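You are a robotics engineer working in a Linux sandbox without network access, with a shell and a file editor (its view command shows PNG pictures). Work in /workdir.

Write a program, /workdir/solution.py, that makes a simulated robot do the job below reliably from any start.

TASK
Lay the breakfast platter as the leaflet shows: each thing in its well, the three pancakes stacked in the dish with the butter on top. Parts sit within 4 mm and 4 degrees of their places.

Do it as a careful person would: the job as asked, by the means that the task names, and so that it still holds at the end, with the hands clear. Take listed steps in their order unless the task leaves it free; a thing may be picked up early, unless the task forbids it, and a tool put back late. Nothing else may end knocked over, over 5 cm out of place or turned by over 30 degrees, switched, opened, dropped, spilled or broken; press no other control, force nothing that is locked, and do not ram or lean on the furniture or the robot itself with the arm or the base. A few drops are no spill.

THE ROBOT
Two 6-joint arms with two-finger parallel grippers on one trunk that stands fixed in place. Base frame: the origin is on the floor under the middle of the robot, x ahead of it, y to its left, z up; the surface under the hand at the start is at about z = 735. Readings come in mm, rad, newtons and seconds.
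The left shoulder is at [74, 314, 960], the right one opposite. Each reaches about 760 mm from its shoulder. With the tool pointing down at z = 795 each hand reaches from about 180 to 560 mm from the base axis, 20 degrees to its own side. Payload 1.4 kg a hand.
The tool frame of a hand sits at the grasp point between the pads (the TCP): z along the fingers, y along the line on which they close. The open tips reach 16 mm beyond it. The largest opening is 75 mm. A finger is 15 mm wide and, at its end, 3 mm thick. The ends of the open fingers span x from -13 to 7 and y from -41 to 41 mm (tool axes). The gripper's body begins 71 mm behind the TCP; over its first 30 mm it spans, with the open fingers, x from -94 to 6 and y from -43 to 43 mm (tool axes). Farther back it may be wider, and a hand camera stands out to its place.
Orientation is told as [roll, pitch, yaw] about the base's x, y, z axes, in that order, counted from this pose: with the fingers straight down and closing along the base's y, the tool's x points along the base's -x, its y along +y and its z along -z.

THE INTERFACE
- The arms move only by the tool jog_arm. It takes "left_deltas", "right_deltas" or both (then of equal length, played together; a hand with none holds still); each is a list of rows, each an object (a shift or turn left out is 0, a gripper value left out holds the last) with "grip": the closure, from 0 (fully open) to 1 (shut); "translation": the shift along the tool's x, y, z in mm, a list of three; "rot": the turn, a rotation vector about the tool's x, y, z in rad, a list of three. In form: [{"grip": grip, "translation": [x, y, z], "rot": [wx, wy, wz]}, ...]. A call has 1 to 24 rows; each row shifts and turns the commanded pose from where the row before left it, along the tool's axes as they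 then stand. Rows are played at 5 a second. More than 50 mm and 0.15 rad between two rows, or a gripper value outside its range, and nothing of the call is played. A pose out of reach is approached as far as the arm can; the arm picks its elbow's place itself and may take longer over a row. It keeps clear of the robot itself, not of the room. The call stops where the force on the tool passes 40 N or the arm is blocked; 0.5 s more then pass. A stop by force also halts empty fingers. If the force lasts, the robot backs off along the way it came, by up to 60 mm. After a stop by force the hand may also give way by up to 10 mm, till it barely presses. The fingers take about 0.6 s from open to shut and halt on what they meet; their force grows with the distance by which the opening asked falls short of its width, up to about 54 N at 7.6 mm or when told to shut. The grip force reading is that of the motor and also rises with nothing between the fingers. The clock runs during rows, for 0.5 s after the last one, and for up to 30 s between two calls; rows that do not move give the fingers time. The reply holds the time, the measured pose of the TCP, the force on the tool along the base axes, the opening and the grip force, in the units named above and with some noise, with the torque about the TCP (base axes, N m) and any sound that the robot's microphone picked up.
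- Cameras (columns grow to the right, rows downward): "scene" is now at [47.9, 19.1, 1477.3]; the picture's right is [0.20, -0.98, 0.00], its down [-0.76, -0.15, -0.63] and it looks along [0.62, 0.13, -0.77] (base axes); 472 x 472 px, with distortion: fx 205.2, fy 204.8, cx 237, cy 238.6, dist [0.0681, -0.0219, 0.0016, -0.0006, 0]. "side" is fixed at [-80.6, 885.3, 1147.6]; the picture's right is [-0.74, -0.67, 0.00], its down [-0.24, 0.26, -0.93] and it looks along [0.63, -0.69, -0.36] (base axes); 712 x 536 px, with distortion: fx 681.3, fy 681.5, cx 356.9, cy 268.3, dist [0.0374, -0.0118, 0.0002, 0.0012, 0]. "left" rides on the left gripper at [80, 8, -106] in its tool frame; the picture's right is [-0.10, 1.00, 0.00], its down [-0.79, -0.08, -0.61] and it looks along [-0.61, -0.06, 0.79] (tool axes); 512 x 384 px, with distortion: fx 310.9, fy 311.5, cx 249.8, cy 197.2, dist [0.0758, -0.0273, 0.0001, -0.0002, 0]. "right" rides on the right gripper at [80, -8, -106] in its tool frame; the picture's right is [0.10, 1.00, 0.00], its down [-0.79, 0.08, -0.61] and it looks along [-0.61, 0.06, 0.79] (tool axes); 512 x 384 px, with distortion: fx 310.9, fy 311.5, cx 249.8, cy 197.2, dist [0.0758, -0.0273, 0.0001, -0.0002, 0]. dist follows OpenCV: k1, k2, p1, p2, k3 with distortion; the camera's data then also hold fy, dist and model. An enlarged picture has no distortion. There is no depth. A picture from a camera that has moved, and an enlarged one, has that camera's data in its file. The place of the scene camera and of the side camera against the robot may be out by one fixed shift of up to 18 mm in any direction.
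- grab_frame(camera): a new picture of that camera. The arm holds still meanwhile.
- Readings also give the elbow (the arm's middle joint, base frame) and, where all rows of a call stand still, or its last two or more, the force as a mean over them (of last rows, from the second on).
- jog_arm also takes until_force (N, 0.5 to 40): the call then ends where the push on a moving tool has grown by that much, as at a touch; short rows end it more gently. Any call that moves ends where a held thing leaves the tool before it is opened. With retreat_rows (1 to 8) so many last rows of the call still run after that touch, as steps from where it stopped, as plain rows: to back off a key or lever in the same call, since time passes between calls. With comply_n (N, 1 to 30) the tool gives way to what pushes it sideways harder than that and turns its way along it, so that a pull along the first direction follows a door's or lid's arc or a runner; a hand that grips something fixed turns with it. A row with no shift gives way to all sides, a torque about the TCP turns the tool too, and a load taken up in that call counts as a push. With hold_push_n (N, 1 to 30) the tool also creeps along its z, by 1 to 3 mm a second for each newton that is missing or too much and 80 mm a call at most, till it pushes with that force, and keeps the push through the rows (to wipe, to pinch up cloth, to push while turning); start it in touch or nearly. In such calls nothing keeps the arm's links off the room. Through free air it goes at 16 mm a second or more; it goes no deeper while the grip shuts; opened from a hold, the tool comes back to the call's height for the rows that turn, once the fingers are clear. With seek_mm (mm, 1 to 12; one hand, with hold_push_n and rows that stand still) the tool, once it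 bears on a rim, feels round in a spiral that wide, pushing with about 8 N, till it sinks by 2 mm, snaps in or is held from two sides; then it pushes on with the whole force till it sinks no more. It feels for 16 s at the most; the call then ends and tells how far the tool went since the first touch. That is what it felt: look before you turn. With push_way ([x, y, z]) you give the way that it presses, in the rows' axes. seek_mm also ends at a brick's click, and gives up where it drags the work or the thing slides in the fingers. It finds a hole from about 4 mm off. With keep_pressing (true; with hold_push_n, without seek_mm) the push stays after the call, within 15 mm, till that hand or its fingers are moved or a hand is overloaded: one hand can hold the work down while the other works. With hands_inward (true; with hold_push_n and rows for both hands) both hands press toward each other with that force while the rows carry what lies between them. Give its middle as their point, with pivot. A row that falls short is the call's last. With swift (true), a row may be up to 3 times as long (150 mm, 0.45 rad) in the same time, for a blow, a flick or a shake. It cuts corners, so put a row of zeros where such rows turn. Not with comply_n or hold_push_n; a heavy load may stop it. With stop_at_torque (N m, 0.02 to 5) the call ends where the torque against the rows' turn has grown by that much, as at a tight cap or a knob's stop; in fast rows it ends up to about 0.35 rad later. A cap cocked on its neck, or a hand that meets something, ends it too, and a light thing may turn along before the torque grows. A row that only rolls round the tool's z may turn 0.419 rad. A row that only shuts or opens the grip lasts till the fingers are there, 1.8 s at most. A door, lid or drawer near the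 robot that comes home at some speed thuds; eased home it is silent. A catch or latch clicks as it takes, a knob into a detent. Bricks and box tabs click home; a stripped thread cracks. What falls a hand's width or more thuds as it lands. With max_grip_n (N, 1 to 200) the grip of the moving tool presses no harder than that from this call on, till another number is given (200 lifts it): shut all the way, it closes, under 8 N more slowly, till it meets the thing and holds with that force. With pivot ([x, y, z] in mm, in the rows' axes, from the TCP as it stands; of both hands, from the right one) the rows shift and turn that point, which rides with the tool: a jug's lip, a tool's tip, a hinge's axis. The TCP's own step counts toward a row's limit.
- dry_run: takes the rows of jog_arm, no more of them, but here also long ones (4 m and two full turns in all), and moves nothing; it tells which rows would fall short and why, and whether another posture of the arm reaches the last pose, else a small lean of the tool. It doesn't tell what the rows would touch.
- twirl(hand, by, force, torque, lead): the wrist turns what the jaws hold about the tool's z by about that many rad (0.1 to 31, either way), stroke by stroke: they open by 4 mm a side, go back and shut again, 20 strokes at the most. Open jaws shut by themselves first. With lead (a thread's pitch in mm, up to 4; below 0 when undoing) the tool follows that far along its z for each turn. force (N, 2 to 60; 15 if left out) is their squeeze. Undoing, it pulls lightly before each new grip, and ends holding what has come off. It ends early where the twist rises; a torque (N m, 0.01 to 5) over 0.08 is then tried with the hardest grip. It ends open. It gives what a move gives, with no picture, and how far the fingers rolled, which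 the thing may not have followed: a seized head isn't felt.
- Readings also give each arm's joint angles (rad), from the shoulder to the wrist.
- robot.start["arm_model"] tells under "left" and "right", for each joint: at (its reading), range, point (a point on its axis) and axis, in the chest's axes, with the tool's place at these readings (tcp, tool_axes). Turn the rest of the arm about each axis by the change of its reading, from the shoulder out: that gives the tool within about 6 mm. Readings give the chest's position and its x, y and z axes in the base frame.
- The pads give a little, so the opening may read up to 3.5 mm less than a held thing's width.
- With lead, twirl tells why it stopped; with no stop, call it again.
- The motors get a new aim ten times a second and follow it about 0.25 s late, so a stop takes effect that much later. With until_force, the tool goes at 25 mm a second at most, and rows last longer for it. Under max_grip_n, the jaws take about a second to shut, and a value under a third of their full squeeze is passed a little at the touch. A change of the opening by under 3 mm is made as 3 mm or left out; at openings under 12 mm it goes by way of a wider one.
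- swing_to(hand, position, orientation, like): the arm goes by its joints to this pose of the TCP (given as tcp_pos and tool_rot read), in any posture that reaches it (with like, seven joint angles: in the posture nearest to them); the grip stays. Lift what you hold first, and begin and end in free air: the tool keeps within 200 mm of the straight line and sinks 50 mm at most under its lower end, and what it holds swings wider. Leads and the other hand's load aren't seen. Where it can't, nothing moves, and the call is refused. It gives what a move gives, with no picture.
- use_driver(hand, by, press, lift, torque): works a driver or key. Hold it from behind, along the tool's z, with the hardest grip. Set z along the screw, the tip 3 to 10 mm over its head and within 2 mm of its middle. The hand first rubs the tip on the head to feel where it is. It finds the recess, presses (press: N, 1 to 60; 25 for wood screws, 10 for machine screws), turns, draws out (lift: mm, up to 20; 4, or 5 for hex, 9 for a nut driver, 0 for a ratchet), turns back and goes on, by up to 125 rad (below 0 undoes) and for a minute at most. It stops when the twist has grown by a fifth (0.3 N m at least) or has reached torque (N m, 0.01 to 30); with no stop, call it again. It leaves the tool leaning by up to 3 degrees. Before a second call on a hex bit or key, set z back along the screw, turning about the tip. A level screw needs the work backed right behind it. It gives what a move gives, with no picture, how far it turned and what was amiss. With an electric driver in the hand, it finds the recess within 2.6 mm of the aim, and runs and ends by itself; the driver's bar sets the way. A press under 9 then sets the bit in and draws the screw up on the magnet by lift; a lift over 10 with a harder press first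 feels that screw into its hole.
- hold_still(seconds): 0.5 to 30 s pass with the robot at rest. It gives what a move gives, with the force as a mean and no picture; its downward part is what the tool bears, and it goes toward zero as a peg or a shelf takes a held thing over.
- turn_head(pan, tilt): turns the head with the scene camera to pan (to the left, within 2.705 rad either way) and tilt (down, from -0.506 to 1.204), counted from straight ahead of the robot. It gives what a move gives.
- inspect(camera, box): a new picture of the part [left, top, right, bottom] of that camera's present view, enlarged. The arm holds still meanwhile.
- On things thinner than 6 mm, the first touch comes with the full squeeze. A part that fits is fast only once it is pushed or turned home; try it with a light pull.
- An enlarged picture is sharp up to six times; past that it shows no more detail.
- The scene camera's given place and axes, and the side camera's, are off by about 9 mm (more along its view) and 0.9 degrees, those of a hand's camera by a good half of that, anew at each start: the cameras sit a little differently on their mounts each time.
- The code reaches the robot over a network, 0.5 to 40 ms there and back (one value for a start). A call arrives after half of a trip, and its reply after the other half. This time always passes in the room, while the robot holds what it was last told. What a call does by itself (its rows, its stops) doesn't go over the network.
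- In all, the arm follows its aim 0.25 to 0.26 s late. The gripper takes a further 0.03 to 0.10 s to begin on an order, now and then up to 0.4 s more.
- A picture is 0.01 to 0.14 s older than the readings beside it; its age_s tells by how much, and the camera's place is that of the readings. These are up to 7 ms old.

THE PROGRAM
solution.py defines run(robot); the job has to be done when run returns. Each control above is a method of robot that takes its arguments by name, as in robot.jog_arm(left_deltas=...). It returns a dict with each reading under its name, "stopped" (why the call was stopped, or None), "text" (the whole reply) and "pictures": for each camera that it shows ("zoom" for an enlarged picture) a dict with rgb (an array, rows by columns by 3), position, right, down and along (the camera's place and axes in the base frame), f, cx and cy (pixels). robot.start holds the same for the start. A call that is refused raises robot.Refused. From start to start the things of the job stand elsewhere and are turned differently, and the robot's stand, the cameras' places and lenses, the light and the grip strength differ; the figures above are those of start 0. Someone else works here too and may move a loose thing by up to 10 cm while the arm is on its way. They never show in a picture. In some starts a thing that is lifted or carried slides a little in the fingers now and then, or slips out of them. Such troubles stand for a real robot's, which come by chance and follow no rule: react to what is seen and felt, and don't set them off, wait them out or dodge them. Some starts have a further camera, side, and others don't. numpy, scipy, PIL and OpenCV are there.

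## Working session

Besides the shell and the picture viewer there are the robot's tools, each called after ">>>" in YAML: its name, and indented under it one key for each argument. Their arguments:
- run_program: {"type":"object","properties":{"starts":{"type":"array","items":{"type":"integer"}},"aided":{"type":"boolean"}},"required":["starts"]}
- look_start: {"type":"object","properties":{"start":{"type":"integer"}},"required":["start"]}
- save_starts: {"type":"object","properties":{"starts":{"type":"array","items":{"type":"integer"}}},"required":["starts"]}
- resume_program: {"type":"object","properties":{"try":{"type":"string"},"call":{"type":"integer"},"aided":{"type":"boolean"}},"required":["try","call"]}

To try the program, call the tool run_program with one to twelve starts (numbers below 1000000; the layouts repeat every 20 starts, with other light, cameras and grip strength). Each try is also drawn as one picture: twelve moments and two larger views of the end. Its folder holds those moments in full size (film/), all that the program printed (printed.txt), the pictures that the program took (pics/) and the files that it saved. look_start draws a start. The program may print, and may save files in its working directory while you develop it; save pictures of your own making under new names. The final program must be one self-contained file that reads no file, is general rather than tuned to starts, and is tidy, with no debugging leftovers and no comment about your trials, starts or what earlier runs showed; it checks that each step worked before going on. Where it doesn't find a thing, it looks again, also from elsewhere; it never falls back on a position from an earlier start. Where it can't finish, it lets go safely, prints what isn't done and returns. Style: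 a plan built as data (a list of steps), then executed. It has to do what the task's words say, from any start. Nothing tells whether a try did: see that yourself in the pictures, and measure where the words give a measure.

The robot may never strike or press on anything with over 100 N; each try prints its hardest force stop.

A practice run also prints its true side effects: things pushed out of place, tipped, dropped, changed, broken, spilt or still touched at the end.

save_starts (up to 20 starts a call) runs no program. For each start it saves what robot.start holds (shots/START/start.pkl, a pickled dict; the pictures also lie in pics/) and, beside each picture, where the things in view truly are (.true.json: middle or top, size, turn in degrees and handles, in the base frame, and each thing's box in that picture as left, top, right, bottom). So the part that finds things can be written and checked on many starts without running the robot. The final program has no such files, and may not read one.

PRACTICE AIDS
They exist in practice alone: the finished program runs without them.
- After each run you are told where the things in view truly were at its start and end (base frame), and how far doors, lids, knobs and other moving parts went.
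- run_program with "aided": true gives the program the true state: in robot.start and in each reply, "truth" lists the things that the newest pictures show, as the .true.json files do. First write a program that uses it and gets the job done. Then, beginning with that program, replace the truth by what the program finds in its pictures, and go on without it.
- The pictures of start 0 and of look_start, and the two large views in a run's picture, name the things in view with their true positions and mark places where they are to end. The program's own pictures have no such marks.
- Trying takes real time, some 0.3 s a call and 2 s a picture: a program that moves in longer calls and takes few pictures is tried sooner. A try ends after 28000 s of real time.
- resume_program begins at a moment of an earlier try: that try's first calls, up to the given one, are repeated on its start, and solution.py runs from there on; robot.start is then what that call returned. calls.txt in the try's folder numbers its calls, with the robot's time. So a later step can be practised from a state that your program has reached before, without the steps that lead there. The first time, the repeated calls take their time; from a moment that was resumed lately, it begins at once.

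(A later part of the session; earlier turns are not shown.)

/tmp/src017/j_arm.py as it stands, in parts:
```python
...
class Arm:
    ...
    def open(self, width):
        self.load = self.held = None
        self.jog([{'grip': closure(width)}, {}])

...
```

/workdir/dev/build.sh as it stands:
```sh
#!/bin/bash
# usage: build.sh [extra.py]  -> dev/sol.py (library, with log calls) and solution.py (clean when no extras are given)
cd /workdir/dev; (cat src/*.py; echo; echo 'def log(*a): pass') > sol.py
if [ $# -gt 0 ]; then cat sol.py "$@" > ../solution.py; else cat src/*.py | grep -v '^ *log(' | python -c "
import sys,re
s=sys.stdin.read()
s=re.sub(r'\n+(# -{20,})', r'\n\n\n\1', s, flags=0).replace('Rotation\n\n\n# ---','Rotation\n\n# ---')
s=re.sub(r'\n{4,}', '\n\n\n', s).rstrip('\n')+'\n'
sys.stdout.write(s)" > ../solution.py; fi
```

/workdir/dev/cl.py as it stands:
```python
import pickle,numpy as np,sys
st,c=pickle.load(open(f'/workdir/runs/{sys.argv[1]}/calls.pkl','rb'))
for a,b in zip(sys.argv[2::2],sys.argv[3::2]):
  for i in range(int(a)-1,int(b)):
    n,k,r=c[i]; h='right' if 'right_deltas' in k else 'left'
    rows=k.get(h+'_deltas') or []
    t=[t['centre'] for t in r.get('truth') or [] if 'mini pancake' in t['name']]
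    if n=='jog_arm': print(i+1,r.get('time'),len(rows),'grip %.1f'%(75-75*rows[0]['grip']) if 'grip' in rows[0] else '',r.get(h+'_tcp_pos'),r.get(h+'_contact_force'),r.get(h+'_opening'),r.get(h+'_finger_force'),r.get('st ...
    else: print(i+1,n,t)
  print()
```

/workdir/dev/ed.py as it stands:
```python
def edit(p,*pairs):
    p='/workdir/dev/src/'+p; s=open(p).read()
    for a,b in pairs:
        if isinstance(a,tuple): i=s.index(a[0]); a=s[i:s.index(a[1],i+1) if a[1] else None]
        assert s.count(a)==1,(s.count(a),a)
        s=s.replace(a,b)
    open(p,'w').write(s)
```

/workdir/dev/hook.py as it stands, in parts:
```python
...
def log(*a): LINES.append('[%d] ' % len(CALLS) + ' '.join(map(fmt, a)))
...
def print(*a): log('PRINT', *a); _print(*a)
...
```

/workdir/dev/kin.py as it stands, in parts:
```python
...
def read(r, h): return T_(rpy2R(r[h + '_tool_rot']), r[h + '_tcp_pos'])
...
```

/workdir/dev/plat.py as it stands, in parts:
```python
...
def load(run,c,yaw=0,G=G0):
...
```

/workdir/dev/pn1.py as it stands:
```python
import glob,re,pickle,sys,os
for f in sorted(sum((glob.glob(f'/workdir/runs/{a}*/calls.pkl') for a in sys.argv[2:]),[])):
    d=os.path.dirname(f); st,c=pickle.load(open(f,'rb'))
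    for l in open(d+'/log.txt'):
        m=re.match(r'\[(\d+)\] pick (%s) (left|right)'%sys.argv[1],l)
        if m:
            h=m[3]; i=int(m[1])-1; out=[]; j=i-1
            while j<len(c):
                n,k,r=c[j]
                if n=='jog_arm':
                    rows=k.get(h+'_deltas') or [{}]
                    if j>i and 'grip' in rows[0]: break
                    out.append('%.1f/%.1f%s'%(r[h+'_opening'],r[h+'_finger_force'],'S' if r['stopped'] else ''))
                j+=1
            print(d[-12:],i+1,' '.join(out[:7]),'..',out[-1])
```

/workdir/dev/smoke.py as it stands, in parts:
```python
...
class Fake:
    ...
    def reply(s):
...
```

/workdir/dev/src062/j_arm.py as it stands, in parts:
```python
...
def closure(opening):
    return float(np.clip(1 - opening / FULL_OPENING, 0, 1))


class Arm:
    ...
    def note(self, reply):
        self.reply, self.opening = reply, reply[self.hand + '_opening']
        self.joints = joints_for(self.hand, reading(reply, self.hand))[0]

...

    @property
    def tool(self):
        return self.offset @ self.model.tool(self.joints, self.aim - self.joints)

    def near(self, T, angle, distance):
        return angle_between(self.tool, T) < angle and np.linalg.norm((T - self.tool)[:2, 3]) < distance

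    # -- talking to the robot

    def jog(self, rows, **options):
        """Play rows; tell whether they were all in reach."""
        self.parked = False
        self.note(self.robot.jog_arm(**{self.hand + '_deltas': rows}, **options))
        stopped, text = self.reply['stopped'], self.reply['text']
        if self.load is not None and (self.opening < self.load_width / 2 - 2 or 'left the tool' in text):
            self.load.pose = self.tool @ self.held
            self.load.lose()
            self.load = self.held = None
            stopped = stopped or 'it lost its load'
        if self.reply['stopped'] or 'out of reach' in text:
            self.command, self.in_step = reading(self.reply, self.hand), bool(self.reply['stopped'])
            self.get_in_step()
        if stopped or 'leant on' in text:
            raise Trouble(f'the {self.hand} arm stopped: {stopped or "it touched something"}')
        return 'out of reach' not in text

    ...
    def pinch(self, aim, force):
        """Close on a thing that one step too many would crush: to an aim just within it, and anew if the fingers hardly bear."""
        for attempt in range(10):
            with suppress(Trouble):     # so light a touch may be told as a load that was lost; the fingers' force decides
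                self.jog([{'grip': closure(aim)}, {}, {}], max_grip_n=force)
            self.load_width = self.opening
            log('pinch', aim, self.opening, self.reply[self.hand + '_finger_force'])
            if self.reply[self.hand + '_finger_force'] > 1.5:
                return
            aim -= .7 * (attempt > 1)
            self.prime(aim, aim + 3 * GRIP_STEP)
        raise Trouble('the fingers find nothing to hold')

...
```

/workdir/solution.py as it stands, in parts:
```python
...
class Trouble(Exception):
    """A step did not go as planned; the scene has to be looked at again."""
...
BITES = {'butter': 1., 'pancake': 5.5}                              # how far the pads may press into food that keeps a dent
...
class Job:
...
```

```bash
cd /workdir/dev; python pn1.py pancake 062 063; python pn1.py butter 062 063
```

```text
062_start160 142 74.6/0.0 50.9/1.8 50.9/2.4 50.9/2.5 50.9/2.0 50.9/1.8 50.9/2.1 .. 50.9/2.3
062_start160 166 74.9/0.1 50.1/2.8S 50.1/2.5 50.1/2.7 50.1/2.8 50.1/2.8 50.1/2.8 .. 50.1/2.8
062_start160 191 75.0/0.1 50.4/2.6S 50.6/2.6 50.6/2.4 50.6/2.7 50.6/2.4 50.6/2.5 .. 50.6/2.5
062_start160 219 72.5/0.1 50.9/2.2 50.9/2.2 50.9/2.1 50.9/2.0 50.9/2.2 50.9/2.2 .. 50.9/2.4
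062_start160 243 74.9/0.0 49.3/2.7S 49.3/2.5 49.3/3.1 49.3/3.7 49.3/2.7 49.3/2.8 .. 49.3/3.0
062_start164 110 75.0/0.1 50.4/2.3S 50.4/2.2 50.4/1.6 50.4/2.6 50.4/2.0 50.4/2.5 .. 50.4/2.3
062_start164 132 72.5/0.1 51.0/2.2 51.0/1.9 50.7/1.8 51.0/2.4 51.0/1.9 50.7/2.2 .. 51.0/2.0
062_start164 160 75.0/0.1 50.1/2.4S 50.1/2.1 50.1/2.7 50.1/2.0 50.1/2.4 50.1/2.3 .. 50.4/1.9
062_start165 108 75.1/0.1 50.3/2.5S 50.3/2.7 50.3/2.3 50.3/2.9 50.3/2.5 50.3/2.3 .. 50.3/2.4
062_start165 132 72.5/0.1 51.1/2.6 51.1/2.6 51.1/2.2 51.1/2.6 51.1/2.6 51.1/2.3 .. 51.1/2.3
062_start165 171 74.7/0.1 49.6/3.0S 49.6/3.1 49.6/3.4 49.6/2.7 49.6/3.1 49.6/2.8 .. 49.6/3.7
062_start167 112 75.0/0.1 50.2/2.1S 50.4/2.2 50.4/1.7 50.4/2.3 50.4/2.4 50.4/2.2 .. 50.4/2.6
062_start167 142 75.0/0.0 50.4/2.6S 50.4/3.1 50.4/2.9 50.4/2.3 50.4/2.6 50.4/2.9 .. 50.4/2.2
062_start167 169 72.3/0.0 50.9/2.7 50.9/2.2 50.9/2.6 50.9/2.0 50.9/2.5 50.9/2.3 .. 50.9/2.4
062_start169 100 75.0/0.0 50.4/1.7S 50.4/2.1 50.4/2.1 50.4/2.2 50.4/2.4 50.4/2.2 .. 50.4/2.6
062_start169 124 72.5/0.1 49.1/3.2S 49.1/3.5 49.1/3.6 49.1/3.4 49.1/3.3 49.1/3.3 .. 49.1/3.2
062_start169 164 75.0/0.0 50.4/2.6S 50.4/2.4 50.4/2.7 50.4/2.3 50.4/2.7 50.4/2.3 .. 50.4/3.0
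062_start171 129 74.9/0.1 50.6/2.7S 50.6/2.3 50.6/2.5 50.6/2.2 50.6/2.5 50.6/2.7 .. 50.6/2.4
062_start171 155 72.3/0.0 50.9/2.4 50.9/2.3 50.9/2.5 50.9/2.2 50.9/2.2 50.9/2.2 .. 50.9/2.4
062_start171 181 74.9/0.1 49.3/2.5S 49.3/3.1 49.3/3.4 49.3/3.2 49.3/2.8 49.3/3.1 .. 49.3/3.2
063_start180 138 59.8/0.1 49.4/2.5S 49.4/2.6 49.4/2.4 49.4/2.5 49.4/2.7 49.4/2.4 .. 49.4/3.0
063_start180 170 59.8/0.1 48.9/2.8S 48.9/2.9 48.9/2.8 48.9/2.8 48.9/2.3 48.9/2.6 .. 48.9/2.3
063_start180 197 74.9/0.0 50.2/1.6S 50.2/2.3 50.2/1.7 50.2/1.8 50.2/2.2 50.2/2.2 .. 50.2/2.1
063_start180 242 74.9/0.1 50.4/2.5S 50.4/2.4 50.4/1.8 50.4/1.9 50.4/2.0 50.4/1.9 .. 50.4/1.9
063_start181 124 74.6/0.0 51.0/1.7 51.0/2.2 51.0/2.2 51.0/2.0 51.0/1.8 51.0/1.4 .. 51.0/1.4
063_start181 146 74.9/0.0 48.9/2.5S 49.0/3.2 49.0/3.1 49.0/3.2 49.0/3.3 49.0/3.1 .. 49.0/3.4
063_start181 176 75.0/0.1 50.4/2.2S 50.4/2.0 50.4/2.8 50.4/2.9 50.4/2.6 50.4/1.8 .. 50.4/1.8
063_start182 131 74.8/0.1 48.3/3.9S 50.2/3.0 50.2/3.1 50.2/3.5 50.2/2.9 50.2/2.7 .. 50.2/2.8
063_start182 182 75.1/0.1 50.5/2.5S 50.5/2.4 50.5/2.4 50.5/2.6 50.5/2.7 50.5/2.5 .. 50.5/2.9
063_start182 221 72.6/0.1 48.6/4.2S 51.0/0.0 51.0/0.0 51.0/0.1 51.0/0.2 51.0/0.1 .. 51.0/0.0
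063_start186 168 74.7/0.2 49.0/3.1S 49.0/3.9 49.0/3.8 49.0/3.4 49.0/3.6 49.0/3.9 .. 49.0/2.8
063_start186 193 75.1/0.2 48.8/3.1S 49.0/3.7 49.0/3.0 49.0/3.6 49.0/3.6 49.0/3.6 .. 49.0/3.9
063_start186 218 74.9/0.0 48.2/3.7S 50.8/0.2 50.8/0.0 50.8/0.1 50.8/0.1 50.8/0.1 .. 50.8/0.5
063_start186 258 74.9/0.1 49.7/2.9S 49.7/3.2 49.7/3.0 49.7/2.8 49.7/2.7 49.7/3.2 .. 49.7/2.8
063_start186 285 74.7/0.1 49.0/2.9S 49.0/3.6 49.0/4.2 49.0/3.3 49.0/3.3 49.0/3.5 .. 49.0/3.4
063_start193 135 75.0/0.1 48.4/3.9S 50.9/0.0 50.9/0.0 50.9/0.0 50.9/0.1 50.9/0.1 .. 50.9/0.1
063_start193 170 74.9/0.1 47.9/3.4S 50.4/1.8 50.4/2.2 50.4/1.7 50.4/1.3 50.4/1.7 .. 50.4/2.1
063_start193 199 72.4/0.1 48.3/2.5S 50.9/0.0 50.9/0.0 50.9/0.2 50.9/0.0 50.9/0.0 .. 50.9/0.0
063_start193 235 74.9/0.1 47.7/3.4S 50.4/2.4 50.4/1.8 50.4/1.4 50.4/1.6 50.4/1.9 .. 50.4/1.6
063_start193 270 72.4/0.1 48.1/2.5S 50.2/0.2 50.2/0.2 50.2/0.1 50.2/0.0 50.2/0.1 .. 50.2/0.0
063_start193 301 75.0/0.2 50.3/2.4S 50.4/2.0 50.4/1.9 50.4/1.9 50.4/1.6 50.4/2.0 .. 50.4/2.2
063_start194 130 75.0/0.1 50.1/2.7S 50.1/2.7 50.1/3.0 50.1/2.8 50.1/3.2 50.1/3.2 .. 50.1/3.4
063_start194 156 75.0/0.0 50.6/3.0S 50.6/3.0 50.6/3.2 50.6/2.4 50.6/2.7 50.6/3.3 .. 50.6/3.3
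063_start194 193 72.5/0.1 50.8/2.3 50.8/2.6 50.8/2.8 50.8/2.2 50.8/3.0 50.8/3.0 .. 50.8/2.5
062_start160 290 45.0/0.1 21.0/4.5 21.0/4.8 21.0/3.9 21.0/4.6 21.0/4.1 21.0/4.9 .. 21.0/4.8
062_start160 328 45.0/0.1 21.3/2.3 21.3/2.4 21.3/2.1 21.3/2.2 21.3/2.6 21.3/2.5 .. 21.3/2.5
062_start160 356 45.0/0.2 21.4/2.2S 21.4/2.2 21.4/2.1 21.4/2.7 21.4/2.4 21.4/1.8 .. 21.4/2.6
062_start160 388 45.0/0.0 21.0/4.7 21.0/4.5 21.0/4.9 21.0/4.4 21.0/4.5 21.0/4.3 .. 21.0/4.9
062_start164 208 44.8/0.1 21.3/2.4 21.3/2.4 21.3/2.4 21.3/1.9 21.3/2.3 21.3/1.9 .. 21.3/2.6
062_start164 232 45.1/0.1 21.0/4.7 21.0/4.5 21.0/4.3 21.0/4.8 21.0/4.2 21.0/4.5 .. 21.0/4.4
062_start165 201 45.5/0.0 21.1/4.3 21.1/3.8 21.1/3.4 21.1/3.5 21.1/3.9 21.1/4.0 .. 21.1/3.2
062_start167 215 44.8/0.1 20.6/5.3 20.6/5.9 20.6/5.0 20.6/6.0 20.6/5.6 20.6/5.7 .. 20.6/5.5
062_start169 196 29.6/0.0 20.8/4.8 20.8/5.0 20.8/5.3 20.8/5.0 20.8/5.2 20.8/5.6 .. 20.8/5.2
062_start171 229 30.4/0.0 21.1/3.6 21.1/3.3 21.1/3.3 21.1/3.8 21.1/3.3 21.1/3.9 .. 21.1/2.8
063_start180 275 45.0/0.0 20.8/5.1 20.8/5.0 20.8/4.9 20.8/4.9 20.8/4.3 20.8/5.2 .. 20.8/4.7
063_start181 204 45.0/0.0 20.9/5.2 20.9/5.0 20.9/4.9 20.9/4.8 20.9/4.8 20.9/4.7 .. 20.9/5.4
063_start182 258 44.8/0.1 21.3/2.8 21.3/2.1 21.3/2.0 21.3/2.1 21.3/2.7 21.3/2.0 .. 21.3/2.1
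063_start186 329 45.0/0.1 21.2/2.2S 21.2/2.1 21.2/1.5 21.2/2.3 21.2/1.9 21.2/2.0 .. 21.2/1.9
063_start186 374 45.0/0.1 20.9/4.5 20.9/4.7 20.9/4.3 20.9/5.2 20.9/4.8 20.9/4.7 .. 20.9/4.8
063_start193 333 30.4/0.0 21.0/3.2 21.0/3.5 21.0/3.5 21.0/3.3 21.0/3.3 21.0/3.5 .. 21.0/4.3
063_start194 235 44.9/0.0 20.7/5.8 20.7/5.0 20.7/5.5 20.7/5.3 20.7/5.2 20.7/5.5 .. 20.7/5.5
063_start194 257 44.9/0.1 20.7/5.7 20.7/5.8 20.7/5.5 20.7/5.6 20.7/5.7 20.7/5.7 .. 20.7/5.4
```

```bash
cd /workdir/dev; python cl.py 063_start182 128 135 219 226; python cl.py 063_start193 133 138 168 173 197 202; python - <<'E'
import pickle
st,c=pickle.load(open('/workdir/runs/063_start182/calls.pkl','rb'))
for i in (130,131,220,221):
    print(c[i][1] if i in (130,220) else '', c[i][2]['text'][:700]); print()
E
```

```text
128 300.8 5  [352.6, 390.3, 765.1] [1.7, 0.8, -0.2] 74.8 0.1 
129 302.3 5  [352.8, 390.0, 765.7] [1.2, 0.1, -0.7] 74.8 0.0 
130 303.9 5  [353.9, 390.4, 767.7] [2.3, 1.4, -1.0] 74.8 0.1 
131 304.9 3 grip 50.5 [353.6, 390.8, 767.6] [1.0, 1.1, -1.1] 48.3 3.9 stopped in row 2 (left hand): the held thing left the tool; the commanded pose is now the measured one
132 306.8 7  [350.5, 388.2, 793.7] [0.2, 0.9, -0.7] 50.2 3.0 
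133 312.8 24  [315.2, 288.6, 823.7] [4.3, 1.4, -2.1] 50.2 3.1 
134 318.2 24  [291.8, 197.0, 833.8] [-3.9, 3.2, -0.6] 50.2 3.5 
135 323.5 24  [366.0, 66.4, 809.3] [-0.8, 0.4, 2.7] 50.2 2.9 

219 496.1 6  [259.0, 507.6, 763.4] [-0.5, -0.5, 0.5] 72.6 0.0 
220 497.6 5  [258.4, 507.1, 762.4] [-1.3, -1.0, 0.0] 72.6 0.1 
221 498.6 3 grip 50.5 [258.4, 507.1, 762.5] [-1.0, -1.1, 0.1] 48.6 4.2 stopped in row 1 (left hand): the held thing left the tool; the commanded pose is now the measured one
222 500.5 7  [258.3, 507.3, 786.7] [0.6, -0.4, -0.9] 51.0 0.0 
223 506.6 24  [367.2, 59.4, 859.1] [1.0, 0.5, 1.0] 51.0 0.0 
224 507.5 2  [368.0, 59.9, 860.0] [0.8, 0.2, -0.5] 51.0 0.1 
225 grab_frame [[375.0, 67.0, 786.0], [372.0, 66.0, 763.0], [261.0, 502.0, 755.0]]
226 513.0 18  [377.2, 64.5, 869.7] [1.0, -1.4, 0.3] 51.0 0.2 

133 315.1 5  [440.4, 305.7, 769.8] [1.1, 0.5, 0.6] 75.0 0.0 
134 316.6 5  [438.4, 305.5, 766.0] [0.2, 0.3, -0.9] 75.0 0.1 
135 317.5 3 grip 50.5 [438.3, 305.6, 766.1] [0.9, 0.6, 0.7] 48.4 3.9 stopped in row 2 (left hand): the held thing left the tool; the commanded pose is now the measured one
136 319.9 7  [437.9, 305.5, 788.5] [1.1, 0.2, -1.0] 50.9 0.0 
137 325.8 24  [425.8, 246.1, 825.1] [-7.0, 1.4, -0.2] 50.9 0.0 
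138 331.1 24  [456.5, 167.9, 836.6] [-7.1, 3.9, 0.0] 50.9 0.0 

168 379.5 5  [438.8, 307.0, 767.8] [1.7, -0.6, 0.6] 74.9 0.0 
169 381.0 5  [438.7, 306.9, 767.7] [0.4, -0.6, -0.8] 74.9 0.1 
170 382.0 3 grip 50.5 [438.7, 307.1, 767.7] [0.6, -0.9, 0.7] 47.9 3.4 stopped in row 2 (left hand): the held thing left the tool; the commanded pose is now the measured one
171 383.9 7  [438.8, 307.2, 791.5] [-1.2, -1.4, -0.8] 50.4 1.8 
172 389.9 24  [445.1, 246.2, 827.1] [-6.2, 0.7, -0.8] 50.4 2.2 
173 395.2 24  [470.7, 170.0, 839.6] [-6.3, 2.1, -0.2] 50.4 1.7 

197 grab_frame [[483.0, 461.0, 755.0], [474.0, 73.0, 763.0], [392.0, 470.0, 755.0]]
198 443.1 7  [482.1, 464.2, 766.5] [0.2, 0.9, -0.2] 72.4 0.1 
199 444.1 3 grip 50.5 [482.1, 464.1, 766.6] [-0.5, 0.8, -0.3] 48.3 2.5 stopped in row 2 (left hand): the held thing left the tool; the commanded pose is now the measured one
200 446.0 7  [480.4, 462.6, 791.0] [1.5, 0.1, -1.0] 50.9 0.0 
201 452.0 24  [446.8, 118.6, 844.8] [-6.7, 1.9, -1.0] 50.9 0.0 
202 454.1 8  [476.8, 72.2, 840.3] [-4.1, 1.5, 0.0] 50.9 0.2 

{'left_deltas': [{'grip': 0.32666666666666666}, {}, {}], 'max_grip_n': 200} time: 304.9
left_tcp_pos: [353.6, 390.8, 767.6]
left_tool_rot: [-0.011, 0.068, 2.169]
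left_contact_force: [1.0, 1.1, -1.1]
left_mean force: [1.11, 0.76, -0.61]
left_ft_torque: [0.04, 0.01, 0.03]
left_opening: 48.3
left_finger_force: 3.9
left_joint angles: [-0.478, 0.438, 0.0, 2.253, 0.431, 1.504, 1.695]
left_elbow: [177.1, 360.8, 1199.1]
right_tcp_pos: [218.3, -540.8, 983.0]
right_tool_rot: [0.007, -0.009, -0.855]
right_contact_force: [0.2, -0.3, -0.5]
right_mean force: [-0.28, 0.35, 0.05]
right_ft_torque: [0.01, -0.04, -0.04]
right_opening: 75.1
right_finger_force: 0.0
right_joint angles: [-0.976, 0.222, 0.0, 1.566, 1.347, 1.562, -0.12]
right_elbow: [104.1, -365.2, 1218.0]
left joints allow

 time: 306.8
left_tcp_pos: [350.5, 388.2, 793.7]
left_tool_rot: [-0.009, 0.066, 2.168]
left_contact_force: [0.2, 0.9, -0.7]
left_ft_torque: [-0.02, -0.01, -0.03]
left_opening: 50.2
left_finger_force: 3.0
left_joint angles: [-0.475, 0.347, 0.0, 2.243, 0.534, 1.506, 1.693]
left_elbow: [158.1, 350.0, 1208.0]
right_tcp_pos: [218.5, -540.9, 983.0]
right_tool_rot: [0.009, -0.009, -0.855]
right_contact_force: [-0.3, -0.1, 0.3]
right_ft_torque: [0.01, 0.0, 0.0]
right_opening: 75.1
right_finger_force: 0.1
right_joint angles: [-0.976, 0.222, 0.0, 1.566, 1.347, 1.562, -0.12]
right_elbow: [104.0, -364.0, 1218.1]
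left joints allow a turn about the tool's z of: [4.014, -0.349]
chest position: [0.0, -0.0, 9

{'left_deltas': [{'grip': 0.32666666666666666}, {}, {}], 'max_grip_n': 200} time: 498.6
left_tcp_pos: [258.4, 507.1, 762.5]
left_tool_rot: [-0.039, -0.012, -0.265]
left_contact_force: [-1.0, -1.1, 0.1]
left_mean force: [-1.13, -1.14, 0.11]
left_ft_torque: [-0.01, -0.02, -0.05]
left_opening: 48.6
left_finger_force: 4.2
left_joint angles: [-0.7, 0.504, 0.0, 2.145, 0.515, 1.538, -0.965]
left_elbow: [173.1, 394.9, 1190.9]
right_tcp_pos: [220.6, -541.4, 983.3]
right_tool_rot: [0.019, -0.012, -0.865]
right_contact_force: [1.0, 1.0, 1.7]
right_mean force: [0.76, -0.64, 0.21]
right_ft_torque: [-0.01, 0.0, 0.05]
right_opening: 75.1
right_finger_force: 0.0
right_joint angles: [-0.977, 0.225, 0.0, 1.559, 1.347, 1.55, -0.112]
right_elbow: [104.2, -366.0, 1217.0]
left joints all

 time: 500.5
left_tcp_pos: [258.3, 507.3, 786.7]
left_tool_rot: [-0.039, -0.012, -0.263]
left_contact_force: [0.6, -0.4, -0.9]
left_ft_torque: [0.0, -0.08, -0.01]
left_opening: 51.0
left_finger_force: 0.0
left_joint angles: [-0.7, 0.436, 0.0, 2.124, 0.606, 1.539, -0.965]
left_elbow: [161.1, 385.0, 1199.0]
right_tcp_pos: [221.0, -541.3, 983.3]
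right_tool_rot: [0.021, -0.014, -0.866]
right_contact_force: [0.4, -0.4, -0.3]
right_ft_torque: [0.01, -0.03, 0.0]
right_opening: 75.1
right_finger_force: 0.1
right_joint angles: [-0.977, 0.225, 0.0, 1.559, 1.347, 1.55, -0.112]
right_elbow: [104.2, -366.0, 1217.0]
left joints allow a turn about the tool's z of: [1.047, -3.142]
chest position: [0.0, -0.0,
```

```bash
cd /workdir/dev; awk -F'[][]' '$2>=218 && $2<=290' ../runs/063_start182/log.txt | grep -v "settle\|anchor" | cut -c1-200; grep -h "measure pancake" ../runs/06[23]*/log.txt | awk '{print $0}' | grep -E " 8(0|1)[0-9]\.[0-9 ]*\]" | sed -E 's/.* g([0-9.]+) .*/\1/' | sort -n | tr '\n' ' '; grep -n "def least_grade" -A12 src/g_world.py
```

```text
[218] last look pancake p[237.8 524.5 755.5] z[0.04 0.02 1.  ] g0.91 m0.91 s1.00 0.24 [0.1 0.4 0. ]
[221] pinch 50.50 48.60 4.20
[221] pick pancake left True tilt 2.29 open 74.50 miss [ 0.5  0.6 -0.4] opening 48.60 4.20
[222] bow [-60  20] 311.25 290.20
[225] held pancake p[349.5  83.7 841.3] z[-0.24  0.15  0.96] g0.39 m0.39 s0.92 [-0.3 -0.1  8.1] [  0.2 -16.6   0.1]
[225] bow [0 0] 26.14 26.14
[227] held pancake p[349.5  87.7 849.9] z[ 0.01 -0.    1.  ] g0.52 m0.52 s0.93 [1.7 0.6 0.3] [-0.1  0.8  0. ]
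[229] held pancake p[351.5  87.3 817.2] z[-0.  0.  1.] g0.60 m0.60 s0.92 [-1.   0.2  0.1] [ 0.1 -0.3  0.1]
[232] above [ 0.1 -0.7  0. ]
[233] down [-0.  -0.6  0.3] 0.00
[234] opened 16 [-0.1 -0.   0. ]
[237]   options p[351.2  88.4 822.4] z[-0.45 -0.35  0.82] g0.60 m0.60 s1.00 0.14 p[351.7  89.6 811. ] z[0. 0. 1.] g0.46 m0.46 s1.00 0
[237] measure pancake p[351.2  88.4 822.4] z[-0.45 -0.35  0.82] g0.60 m0.60 s1.00
[240]   options p[347.8  80.  823.9] z[-0.37 -0.44  0.82] g0.48 m0.45,0.51 s1.00,1.00 0.14 p[349.2  87.  810.6] z[-0.  0.  1.] g0.45 m0.42,0.47 s1.00,1.00 0
[240] measure pancake p[349.2  87.  810.6] z[-0.  0.  1.] g0.45 m0.42,0.47 s1.00,1.00
[240] error pancake [ 0.3  1.  -0.4] 0.01
[240] cost 0.00
[242] measure butter p[247.1 388.4 750.6] z[0. 0. 1.] g1.00 m0.99,1.00 s1.00,1.00
[242] cost -1.18
[245] last look butter p[248.2 389.  750.6] z[0. 0. 1.] g0.04 m0.08 s1.00 0.04 [ 1.1  0.6 -0. ]
[245] PRINT butter: the butter is no longer under the fingers
[247] cost 0.01
[250] measure butter p[256.  331.2 750.8] z[-0. -0.  1.] g1.00 m1.00 s0.67
[250] cost -1.13
[252] measure butter p[255.9 331.4 750.7] z[-0. -0.  1.] g1.00 m1.00,1.00 s0.67,1.00
[252] cost -1.17
[255] last look butter p[255.5 331.1 750.6] z[ 0. -0.  1.] g1.00 m1.00 s1.00 0.49 [-0.4 -0.2 -0.2]
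[258] pinch 21.20 21.30 2.80
[258] pick butter left True tilt 0.04 open 45.20 miss [-0.9  0.6 -0.2] opening 21.30 2.80
[259] bow [-60   0] 329.94 307.29
[263] held butter p[350.3  85.8 868.7] z[-0. -0.  1.] g0.74 m0.74 s0.64 [0.2 0.  0. ] [-0.1  0.  -0.1]
[265] held butter p[348.2  87.  836.9] z[-0.01  0.    1.  ] g1.00 m1.00 s0.62 [-0.5 -0.1  0.2] [ 0.  -0.1 -0.2]
[273] above [-0.9 -0.1 -0. ]
[274] down [ 0.3 -0.2  2.3] 0.00
[275] opened 16 [ 0.1  0.  -0. ]
[278]   options p[351.4  94.8 830.9] z[ 0. -0.  1.] g0.79 m0.79 s1.00 0.35 p[351.4  94.7 830.4] z[ 0. -0.  1.] g0.77 m0.77 s1.00 0
[278] measure butter p[351.4  94.7 830.4] z[ 0. -0.  1.] g0.77 m0.77 s1.00
[281]   options p[359.7  95.3 832.2] z[0.22 0.01 0.98] g0.51 m0.48,0.54 s1.00,1.00 0.14 p[360.4  94.5 830.2] z[0. 0. 1.] g0.49 m0.47,0.50 s1.00,1.00 0
[281] measure butter p[360.4  94.5 830.2] z[0. 0. 1.] g0.49 m0.47,0.50 s1.00,1.00
[281] error butter [11.5  8.5 -0.1] 3.42
[281] cost 0.00
[283]   options p[347.1  90.  828.9] z[0.01 0.   1.  ] g0.66 m0.71,0.51,0.73 s1.00,0.66,1.00 0.14 p[346.7  90.2 829.7] z[0. 0. 1.] g0.63 m0.74,0.44,0.74 s1.00,1.00,1.00 0
[283] measure butter p[346.7  90.2 829.7] z[0. 0. 1.] g0.63 m0.74,0.44,0.74 s1.00,1.00,1.00
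[283] cost -1.12
[287] last look butter p[343.5  88.8 829.6] z[0. 0. 1.] g0.69 m0.69 s1.00 0.40 [-3.2 -1.5 -0.1]
0.42 0.45 0.48 0.49 0.49 0.49 0.51 0.51 0.52 0.53 0.53 0.53 0.53 0.57 0.59 0.59 0.60 0.69 0.72 0.73 0.74 0.75 0.78 0.79 0.79 0.80 0.81 0.82 0.83 0.83 0.85 0.86 0.87 0.88 0.89 0.89 0.89 0.89 0.90 0.90 174:    def least_grade(self, thing, fit):
175-        """How good a fit from near by has to be to be believed. Wood cannot pass for an egg where it hides the egg cup."""
176-        in_its_cup = thing.kind == 'egg' and self.near_seat(thing, fit.pose) and fit.colour > .45
177-        doubtful = thing.kind in WOOD_LIKE or self.clutter.reshape(-1)[cells(fit.pose[:3, 3])]
178-        return CLEAR if doubtful and not in_its_cup else FOUND
179-
180-    def heights(self, *without):
181-        heights = self.ground.copy()
182-        for other in self.others():
183-            if other not in without:
184-                raise_to(heights, other.points())
185-        return cv2.morphologyEx(heights, cv2.MORPH_CLOSE, np.ones((2, 2), np.uint8))
186-
```

```bash
cd /workdir/dev; for f in ../runs/06[23]*/log.txt ../runs/05[34]*/log.txt; do echo -n "$(basename $(dirname $f)): "; grep -h "measure pancake" $f | grep -E " (78|79|8[012])[0-9]\.[0-9 ]*\] z" | sed -E 's/^(\[[0-9]+\]).* g([0-9.]+) .*/\1\2/' | tr '\n' ' '; echo; done; grep -n "^FOUND\|CLEAR =\|WOOD_LIKE =" src/*.py
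```

```text
062_start160: [204]0.87 [207]0.67 [210]0.64 [213]0.81 [231]0.75 [233]0.74 [268]0.69 [270]0.57 [274]0.89 [278]0.73 [281]0.59 
062_start164: [147]0.93 [150]0.91 [186]0.80 [191]0.85 
062_start165: [157]0.79 [162]0.85 [185]0.81 [189]0.82 
062_start167: [154]0.93 [159]0.91 [194]0.90 [199]0.89 
062_start169: [150]0.88 [155]0.88 [181]0.89 [184]0.87 
062_start171: [168]0.85 [171]0.90 [206]0.83 [211]0.74 
063_start180: [223]0.77 [228]0.79 [255]0.88 [259]0.79 
063_start181: [162]0.83 [166]0.81 [168]0.85 [191]0.72 [195]0.75 
063_start182: [206]0.92 [211]0.93 [237]0.60 [240]0.45 [396]0.58 [398]0.60 [401]0.49 [450]0.51 [459]0.59 [461]0.53 [480]0.52 [488]0.59 [497]0.63 [499]0.48 [533]0.64 [536]0.53 [558]0.55 [560]0.49 [562]0.53 [571]0.49 [580]0.61 [582]0.51 [639]0.53 [672]0.42 
063_start186: [273]0.95 [276]0.87 [313]0.79 [318]0.83 
063_start193: [215]0.45 [252]0.90 [255]0.92 [314]0.78 [318]0.86 
063_start194: [178]0.94 [183]0.91 [220]0.90 [225]0.89 
: 
src/g_world.py:11:WOOD_LIKE = ('egg', 'cruet')                        # kinds for which wood and its shadows can passbasename: extra operand ‘../runs/053_start143’
Try 'basename --help' for more information.
grep: ../runs/05[34]*/log.txt: No such file or directory
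```

```bash
cd /workdir/dev; grep -n "FOUND" src/*.py | head -3; awk -F'[][]' '$2>=191 && $2<=290' ../runs/062_start160/log.txt | grep -v "settle\|anchor\|bow\|cost" | cut -c1-200
```

```text
src/g_world.py:10:SURE, LIKELY, CLEAR, FOUND = .88, .75, .68, .5      # grades of a fit
src/g_world.py:178:        return CLEAR if doubtful and not in_its_cup else FOUND
src/l_job.py:70:        self.spot_all(view, FOUND)
[191] pinch 50.50 50.40 2.60
[191] pick pancake left True tilt 0.82 open 74.50 miss [-0.1  0.5 -0.2] opening 50.40 2.60
[196] held pancake p[417.5 121.5 822.4] z[0.03 0.   1.  ] g0.94 m0.94 s0.89 [-0.6  0.1 -0. ] [ 0.5 -0.3 -0.1]
[198] held pancake p[421.8 124.1 794.5] z[ 0.   -0.01  1.  ] g0.95 m0.95 s0.89 [-0.2  0.   0.2] [ 0.3 -0.2  0. ]
[199] above [0.4 0.1 0. ]
[200] down [ 0.7 -0.3  1.6] 0.00
[201] opened 16 [ 0.1 -0.1  0.1]
[204]   options p[422.  124.2 786.5] z[-0.03 -0.05  1.  ] g0.88 m0.88 s1.00 0.35 p[420.5 123.7 786.9] z[0. 0. 1.] g0.87 m0.87 s1.00 0
[204] measure pancake p[420.5 123.7 786.9] z[0. 0. 1.] g0.87 m0.87 s1.00
[207]   options p[414.  119.4 788.2] z[-0.04 -0.07  1.  ] g0.56 m0.46,0.66 s1.00,1.00 0.14 p[420.6 123.6 786.9] z[0. 0. 1.] g0.70 m0.88,0.52 s1.00,1.00 0
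[207]   options p[415.5 120.2 787.1] z[-0.04 -0.06  1.  ] g0.69 m0.69 s1.00 0.35 p[414.6 119.6 787. ] z[0. 0. 1.] g0.67 m0.67 s1.00 0
[207] measure pancake p[414.6 119.6 787. ] z[0. 0. 1.] g0.67 m0.67 s1.00
[210]   options p[419.2 124.6 784.8] z[-0.02 -0.05  1.  ] g0.62 m0.47,0.76 s0.88,1.00 0.14 p[419.4 125.3 786.4] z[ 0. -0.  1.] g0.64 m0.41,0.87 s1.00,1.00 0
[210] measure pancake p[419.4 125.3 786.4] z[ 0. -0.  1.] g0.64 m0.41,0.87 s1.00,1.00
[210] error pancake [-1.4  4.2 -0.6] 0.01
[213]   options p[418.7 122.6 783.4] z[0.03 0.01 1.  ] g0.81 m0.76,0.80,0.88 s1.00,1.00,1.00 0.14 p[418.6 122.9 785.4] z[-0. -0.  1.] g0.71 m0.56,0.81,0.76 s1.00,1.00,1.00 0
[213] measure pancake p[418.7 122.6 783.4] z[0.03 0.01 1.  ] g0.81 m0.76,0.80,0.88 s1.00,1.00,1.00
[219] pinch 50.50 50.90 2.20
[219] pick pancake left True tilt 1.59 open 74.50 miss [-0.3 -0.4 -0.1] opening 50.90 2.20
[222] held pancake p[419.9 123.3 825.3] z[-0.   -0.01  1.  ] g0.83 m0.83 s0.89 [ 0.1 -0.   0. ] [-0.5 -0.2 -0.1]
[224] held pancake p[419.9 121.4 793.4] z[ 0.   -0.01  1.  ] g0.83 m0.83 s0.88 [-0.  -0.   0.2] [-0.4  0.1 -0. ]
[226] above [-0.6 -0.1  0. ]
[227] down [ 0.5 -0.3  1.6] 0.00
[228] opened 16 [0.4 0.  0.1]
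[231]   options p[414.6 124.3 790.9] z[ 0.16 -0.14  0.98] g0.66 m0.66 s1.00 0.14 p[420.6 123.2 786.9] z[-0. -0.  1.] g0.75 m0.75 s1.00 0
[231] measure pancake p[420.6 123.2 786.9] z[-0. -0.  1.] g0.75 m0.75 s1.00
[233]   options p[422.3 123.  783.3] z[-0.01  0.02  1.  ] g0.82 m0.82,0.82 s1.00,0.89 0.14 p[422.1 123.6 786. ] z[0. 0. 1.] g0.74 m0.77,0.71 s1.00,1.00 0
[233] measure pancake p[422.1 123.6 786. ] z[0. 0. 1.] g0.74 m0.77,0.71 s1.00,1.00
[233] error pancake [ 1.3  2.4 -1. ] 0.01
[236] measure pancake p[317.5 532.3 754.7] z[-0. -0.  1.] g0.90 m0.91,0.90 s1.00,1.00
[243] pinch 50.50 49.30 2.70
[243] pick pancake left True tilt 0.34 open 74.50 miss [-0.5 -1.   0. ] opening 49.30 2.70
[247] held pancake p[418.3 119.9 847.2] z[0.01 0.02 1.  ] g0.92 m0.92 s0.91 [-0.  -0.1 -0.1] [ 0.3 -0.1 -0. ]
[249] held pancake p[420.4 122.8 819.9] z[-0.   -0.01  1.  ] g0.93 m0.93 s0.91 [-0.1  0.   0. ] [-0.  -0.2  0. ]
[252] above [-0.2 -0.1  0. ]
[253] down [ 0.8 -0.1  1.9] 0.00
[254] opened 16 [ 0.1 -0.1  0.1]
[256] PRINT pancake: practice: forgotten
[265]   options p[418.4 121.7 811.4] z[-0.05 -0.04  1.  ] g0.90 m0.90 s1.00 0.35 p[418.4 121.6 811. ] z[-0. -0.  1.] g0.85 m0.85 s1.00 0
[265] spot pancake p[418.4 121.6 811. ] z[-0. -0.  1.] g0.85 m0.85 s1.00
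[268]   options p[420.6 131.5 816.1] z[0.   0.13 0.99] g0.54 m0.40,0.68 s1.00,1.00 0.14 p[420.6 121.5 811.1] z[-0. -0.  1.] g0.61 m0.82,0.40 s1.00,1.00 0
[268]   options p[420.8 132.  816.5] z[-0.01  0.12  0.99] g0.69 m0.69 s1.00 0.14 p[420.8 129.8 810.9] z[-0. -0.  1.] g0.69 m0.69 s1.00 0
[268] measure pancake p[420.8 129.8 810.9] z[-0. -0.  1.] g0.69 m0.69 s1.00
[270]   options p[421.2 119.7 810.5] z[-0.08  0.07  0.99] g0.64 m0.52,0.74 s0.92,1.00 0.14 p[420.5 119.9 811.4] z[-0. -0.  1.] g0.57 m0.41,0.73 s1.00,1.00 0
[270] measure pancake p[420.5 119.9 811.4] z[-0. -0.  1.] g0.57 m0.41,0.73 s1.00,1.00
[270] confirm pancake p[418.1 121.4 811.4] z[-0. -0.  1.] g0.86 m0.86 s1.00 [-2.4  1.5  0. ] -0.07
[274]   options p[420.1 122.7 811.8] z[ 0.04 -0.14  0.99] g0.96 m0.96 s1.00 0.14 p[419.9 123.  810.9] z[-0.  0.  1.] g0.89 m0.89 s1.00 0
[274] measure pancake p[419.9 123.  810.9] z[-0.  0.  1.] g0.89 m0.89 s1.00
[278]   options p[420.1 122.7 811.7] z[-0.01  0.16  0.99] g0.68 m0.89,0.46 s1.00,1.00 0.14 p[420.6 121.6 811.5] z[0. 0. 1.] g0.68 m0.88,0.48 s1.00,1.00 0
[278]   options p[420.9 130.7 815.6] z[0.   0.13 0.99] g0.69 m0.69 s1.00 0.14 p[421.2 129.2 810.9] z[-0. -0.  1.] g0.73 m0.73 s1.00 0
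[278] measure pancake p[421.2 129.2 810.9] z[-0. -0.  1.] g0.73 m0.73 s1.00
[281]   options p[421.4 119.3 810.4] z[-0.07  0.07  1.  ] g0.63 m0.45,0.80 s0.91,1.00 0.14 p[420.6 120.  811.1] z[-0.  0.  1.] g0.59 m0.47,0.72 s1.00,1.00 0
[281] measure pancake p[420.6 120.  811.1] z[-0.  0.  1.] g0.59 m0.47,0.72 s1.00,1.00
[281] confirm cup p[ 584.  -163.7  772.5] z[-0.01  0.    1.  ] g0.93 m0.93 s1.00 [-0.1  0.  -0. ] -0.16
[281] confirm pot p[ 514.  -296.2  763. ] z[ 0.01 -0.    1.  ] g0.99 m0.99 s1.00 [-0.   0.1 -0. ] -0.18
[281] confirm egg cup p[491.3 365.7 761.9] z[ 0. -0.  1.] g0.87 m0.87 s1.00 [-0.1  1.6 -0. ] -0.10
[281] confirm napkin p[ 389.5 -116.1  758.9] z[ 1.   -0.03 -0.01] g0.96 m0.96 s1.00 [ 0. -0. -0.] -0.13
[281] confirm lid p[ 368.4 -321.6  756.4] z[ 0.   -0.02  1.  ] g1.00 m1.00 s1.00 [ 0.   0.1 -0. ] -0.01
[281] confirm egg p[607.1 308.1 755.7] z[ 0.97 -0.2  -0.12] g0.95 m0.95 s1.00 [ 0.1 -0.  -0. ] 0.59
[281] confirm cruet p[ 677.5 -250.9  755.6] z[ 0.99  0.1  -0.01] g0.71 m0.71 s1.00 [-0.1  0.  -0. ] -0.18
[281] confirm butter p[596.3 433.8 751.4] z[-0.    0.08  1.  ] g0.98 m0.98 s1.00 [ 0.1  1.3 -0. ] 0.55
[281] confirm spoon p[ 384.1 -231.6  750.8] z[0.01 0.   1.  ] g0.78 m0.78 s0.99 [ 0.   0.1 -0. ] 0.04
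[281] confirm fork p[ 386.4 -176.1  750.7] z[0.01 0.   1.  ] g0.95 m0.95 s1.00 [ 0.  0. -0.] -0.03
[284] measure butter p[596.8 432.1 750.4] z[0.01 0.02 1.  ] g1.00 m1.00,1.00 s1.00,1.00
[290] pinch 21.20 21.00 4.50
[290] pick butter left True tilt 31.83 open 45.20 miss [0.5 0.2 0. ] opening 21.00 4.50
```

```bash
cd /workdir/dev; python - <<'E'
from ed import edit
edit('j_arm.py',
("""            with suppress(Trouble):     # so light a touch may be told as a load that was lost; the fingers' force decides
                self.jog([{'grip': closure(aim)}, {}, {}], max_grip_n=force)
            self.load_width = self.opening
            log('pinch', aim, self.opening, self.reply[self.hand + '_finger_force'])
            if self.reply[self.hand + '_finger_force'] > 1.5:
                return
""",
"""            for _ in range(2):          # fingers that halt past the aim are told to stay: on their way back they would let go
                with suppress(Trouble):     # so light a touch may be told as a load that was lost; the fingers' force decides
                    self.jog([{'grip': closure(min(aim, self.opening + .8))}, {}, {}], max_grip_n=force)
            self.load_width = self.opening
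            log('pinch', aim, self.opening, self.squeeze)
            if self.squeeze > 1.5:
                return
"""),
("""        self.reply, self.opening = reply, reply[self.hand + '_opening']
""",
"""        self.reply, self.opening, self.squeeze = reply, reply[self.hand + '_opening'], reply[self.hand + '_finger_force']
"""),
("""        if self.load is not None and (self.opening < self.load_width / 2 - 2 or 'left the tool' in text):
""",
"""        if self.load is not None and (self.feels_empty() or 'left the tool' in text):
"""),
("""    # -- talking to the robot
""",
"""    def feels_empty(self):
        \"\"\"Fingers that were told to shut close up when their load is gone; those that pinch only go slack.\"\"\"
        return self.squeeze < .4 if self.load.kind in BITES else self.opening < self.load_width / 2 - 2

    # -- talking to the robot
"""))
E
bash build.sh hook.py; awk 'length>130' ../solution.py | grep -v "log(" | head
```

```text
    if isinstance(a, Fit): return 'p%s z%s g%.2f m%s s%s' % (a.pose[:3, 3], np.array2string(a.pose[:3, 2], precision=2), a.grade, ','.join('%.2f' % x for x in a.match), ','.join('%.2f' % x for x in a.sight))
            d = dict(r); d['pictures'] = {c: dict(p, rgb=cv2.imencode('.png', np.ascontiguousarray(p['rgb']))[1]) for c, p in (r.get('pictures') or {}).items()}
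```

```bash
cd /workdir/dev; cat > short.py <<'E'


# ---- dev: stop after the butter
_next = Job.next_step
def _short(self):
    step = _next(self)
    if step is not None and step.kind not in ('dish', 'pancake', 'butter'): raise Trouble('practice over')
    return step
Job.next_step = _short
E
bash build.sh hook.py short.py; python -c "import ast;ast.parse(open('/workdir/solution.py').read())"
```

```text
(no output)
```

>>> run_program:
  starts: [193,186,182]
  aided: true

```text
start 193: the program ran to its end; ended at 514 s after 232 calls; force stops 0; side effects: none; picture: runs/064_start193/film.png
truly, at the start (base frame, mm): breakfast platter middle [515.0, 75.0, 742.0], turned -90.0 degrees; blue pancake dish middle [666.0, 456.0, 756.0], turned 16.0 degrees; mini pancake middle [483.0, 461.0, 755.0], turned -79.0 degrees; mini pancake middle [437.0, 305.0, 755.0], turned -103.0 degrees; mini pancake middle [392.0, 470.0, 755.0], turned 164.0 degrees; butter cube middle [463.0, 531.0, 747.0], turned -90.0 degrees; white egg cup middle [514.0, 365.0, 762.0], turned 17.0 degrees; boiled egg middle [652.0, 206.0, 754.0], turned 25.0 degrees; blue coffee cup middle [601.0, -186.0, 772.0], turned -117.0 degrees; corked syrup cruet middle [397.0, -347.0, 788.0], turned 85.0 degrees; white jam pot middle [671.0, -367.0, 760.0], turned -15.0 degrees; jam pot lid middle [494.0, -362.0, 756.0], turned 20.0 degrees; rolled red napkin middle [425.0, -170.0, 759.0], turned -87.0 degrees; dessert fork middle [428.0, -230.0, 751.0], turned -85.0 degrees; egg spoon middle [430.0, -286.0, 751.0], turned -89.0 degrees; green prep board middle [495.0, 403.0, 746.0], turned -90.0 degrees
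truly, at the end (base frame, mm): breakfast platter middle [515.0, 75.0, 742.0], turned -90.0 degrees; blue pancake dish middle [474.0, 75.0, 758.0], turned -126.0 degrees; mini pancake middle [475.0, 75.0, 787.0], turned 20.0 degrees; mini pancake middle [474.0, 75.0, 763.0], turned -112.0 degrees; mini pancake middle [475.0, 75.0, 811.0], turned -130.0 degrees; butter cube middle [476.0, 75.0, 830.0], turned 90.0 degrees; white egg cup middle [514.0, 365.0, 762.0], turned 17.0 degrees; boiled egg middle [652.0, 206.0, 754.0], turned 25.0 degrees; blue coffee cup middle [601.0, -186.0, 772.0], turned -117.0 degrees; corked syrup cruet middle [397.0, -347.0, 788.0], turned 85.0 degrees; white jam pot middle [671.0, -367.0, 760.0], turned -15.0 degrees; jam pot lid middle [494.0, -362.0, 756.0], turned 20.0 degrees; rolled red napkin middle [425.0, -170.0, 759.0], turned -87.0 degrees; dessert fork middle [428.0, -230.0, 751.0], turned -85.0 degrees; egg spoon middle [430.0, -286.0, 751.0], turned -89.0 degrees; green prep board middle [495.0, 403.0, 746.0], turned -90.0 degrees
Giving up: practice over
Not in its place: egg cup, cruet, pot, egg, lid, cup, napkin, spoon, fork

start 186: the program ran to its end; ended at 504 s after 215 calls; force stops 0; side effects: none; picture: runs/064_start186/film.png
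truly, at the start (base frame, mm): breakfast platter middle [465.0, -25.0, 742.0], turned -90.0 degrees; blue pancake dish middle [601.0, 408.0, 756.0], turned 72.0 degrees; mini pancake middle [414.0, 379.0, 755.0], turned -93.0 degrees; mini pancake middle [400.0, 246.0, 755.0], turned 88.0 degrees; mini pancake middle [295.0, 219.0, 755.0], turned 85.0 degrees; butter cube middle [485.0, 366.0, 750.0], turned 164.0 degrees; white egg cup middle [476.0, 218.0, 762.0], turned -93.0 degrees; boiled egg middle [562.0, 219.0, 774.0], turned -93.0 degrees; blue coffee cup middle [600.0, -291.0, 772.0], turned 16.0 degrees; corked syrup cruet middle [567.0, -373.0, 788.0], turned -90.0 degrees; white jam pot middle [546.0, -450.0, 763.0], turned 120.0 degrees; jam pot lid middle [393.0, -454.0, 756.0], turned -25.0 degrees; rolled red napkin middle [399.0, -242.0, 759.0], turned 92.0 degrees; dessert fork middle [429.0, -299.0, 751.0], turned 87.0 degrees; egg spoon middle [383.0, -381.0, 751.0], turned -92.0 degrees; pump collar middle [560.0, 564.0, 744.0], turned -90.0 degrees
truly, at the end (base frame, mm): breakfast platter middle [465.0, -25.0, 742.0], turned -90.0 degrees; blue pancake dish middle [424.0, -25.0, 758.0], turned -16.0 degrees; mini pancake middle [425.0, -25.0, 811.0], turned 13.0 degrees; mini pancake middle [424.0, -25.0, 763.0], turned -164.0 degrees; mini pancake middle [425.0, -24.0, 787.0], turned -145.0 degrees; butter cube middle [424.0, -25.0, 830.0], turned 90.0 degrees; white egg cup middle [476.0, 218.0, 762.0], turned -93.0 degrees; boiled egg middle [562.0, 219.0, 774.0], turned -93.0 degrees; blue coffee cup middle [600.0, -291.0, 772.0], turned 16.0 degrees; corked syrup cruet middle [567.0, -373.0, 788.0], turned -90.0 degrees; white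 jam pot middle [546.0, -450.0, 763.0], turned 120.0 degrees; jam pot lid middle [393.0, -454.0, 756.0], turned -25.0 degrees; rolled red napkin middle [399.0, -242.0, 759.0], turned 92.0 degrees; dessert fork middle [429.0, -299.0, 751.0], turned 87.0 degrees; egg spoon middle [383.0, -381.0, 751.0], turned -92.0 degrees; green prep board middle [445.0, -353.0, 739.0], turned -90.0 degrees
Giving up: practice over
Not in its place: egg cup, cruet, pot, egg, lid, cup, napkin, spoon, fork

start 182: the program ran to its end; ended at 535 s after 245 calls; force stops 0; side effects: none; picture: runs/064_start182/film.png
truly, at the start (base frame, mm): breakfast platter middle [413.0, 66.0, 742.0], turned -90.0 degrees; blue pancake dish middle [489.0, 510.0, 756.0], turned 67.0 degrees; mini pancake middle [357.0, 477.0, 755.0], turned -90.0 degrees; mini pancake middle [350.0, 385.0, 755.0], turned -20.0 degrees; mini pancake middle [261.0, 503.0, 755.0], turned 27.0 degrees; butter cube middle [270.0, 368.0, 750.0], turned -80.0 degrees; white egg cup middle [458.0, 344.0, 762.0], turned -178.0 degrees; boiled egg middle [580.0, 197.0, 755.0], turned -79.0 degrees; blue coffee cup middle [511.0, -196.0, 772.0], turned 175.0 degrees; corked syrup cruet middle [469.0, -281.0, 788.0], turned -21.0 degrees; white jam pot middle [542.0, -358.0, 763.0], turned 86.0 degrees; jam pot lid middle [304.0, -361.0, 756.0], turned -66.0 degrees; rolled red napkin middle [297.0, -175.0, 759.0], turned -94.0 degrees; dessert fork middle [327.0, -227.0, 751.0], turned -88.0 degrees; egg spoon middle [327.0, -283.0, 751.0], turned -92.0 degrees; green prep board middle [389.0, -255.0, 739.0], turned -90.0 degrees
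truly, at the end (base frame, mm): breakfast platter middle [413.0, 66.0, 742.0], turned -90.0 degrees; blue pancake dish middle [372.0, 67.0, 758.0], turned 53.0 degrees; mini pancake middle [372.0, 66.0, 787.0], turned 60.0 degrees; mini pancake middle [374.0, 68.0, 763.0], turned -15.0 degrees; mini pancake middle [373.0, 66.0, 811.0], turned 16.0 degrees; butter cube middle [373.0, 68.0, 830.0], turned 90.0 degrees; white egg cup middle [458.0, 344.0, 762.0], turned -178.0 degrees; boiled egg middle [580.0, 197.0, 755.0], turned -79.0 degrees; blue coffee cup middle [511.0, -196.0, 772.0], turned 175.0 degrees; corked syrup cruet middle [469.0, -281.0, 788.0], turned -21.0 degrees; white jam pot middle [542.0, -358.0, 763.0], turned 86.0 degrees; jam pot lid middle [304.0, -361.0, 756.0], turned -66.0 degrees; rolled red napkin middle [297.0, -175.0, 759.0], turned -94.0 degrees; dessert fork middle [327.0, -227.0, 751.0], turned -88.0 degrees; egg spoon middle [327.0, -283.0, 751.0], turned -92.0 degrees; green prep board middle [395.0, 403.0, 746.0], turned -90.0 degrees
Giving up: practice over
Not in its place: egg cup, cruet, pot, egg, lid, cup, napkin, spoon, fork
```

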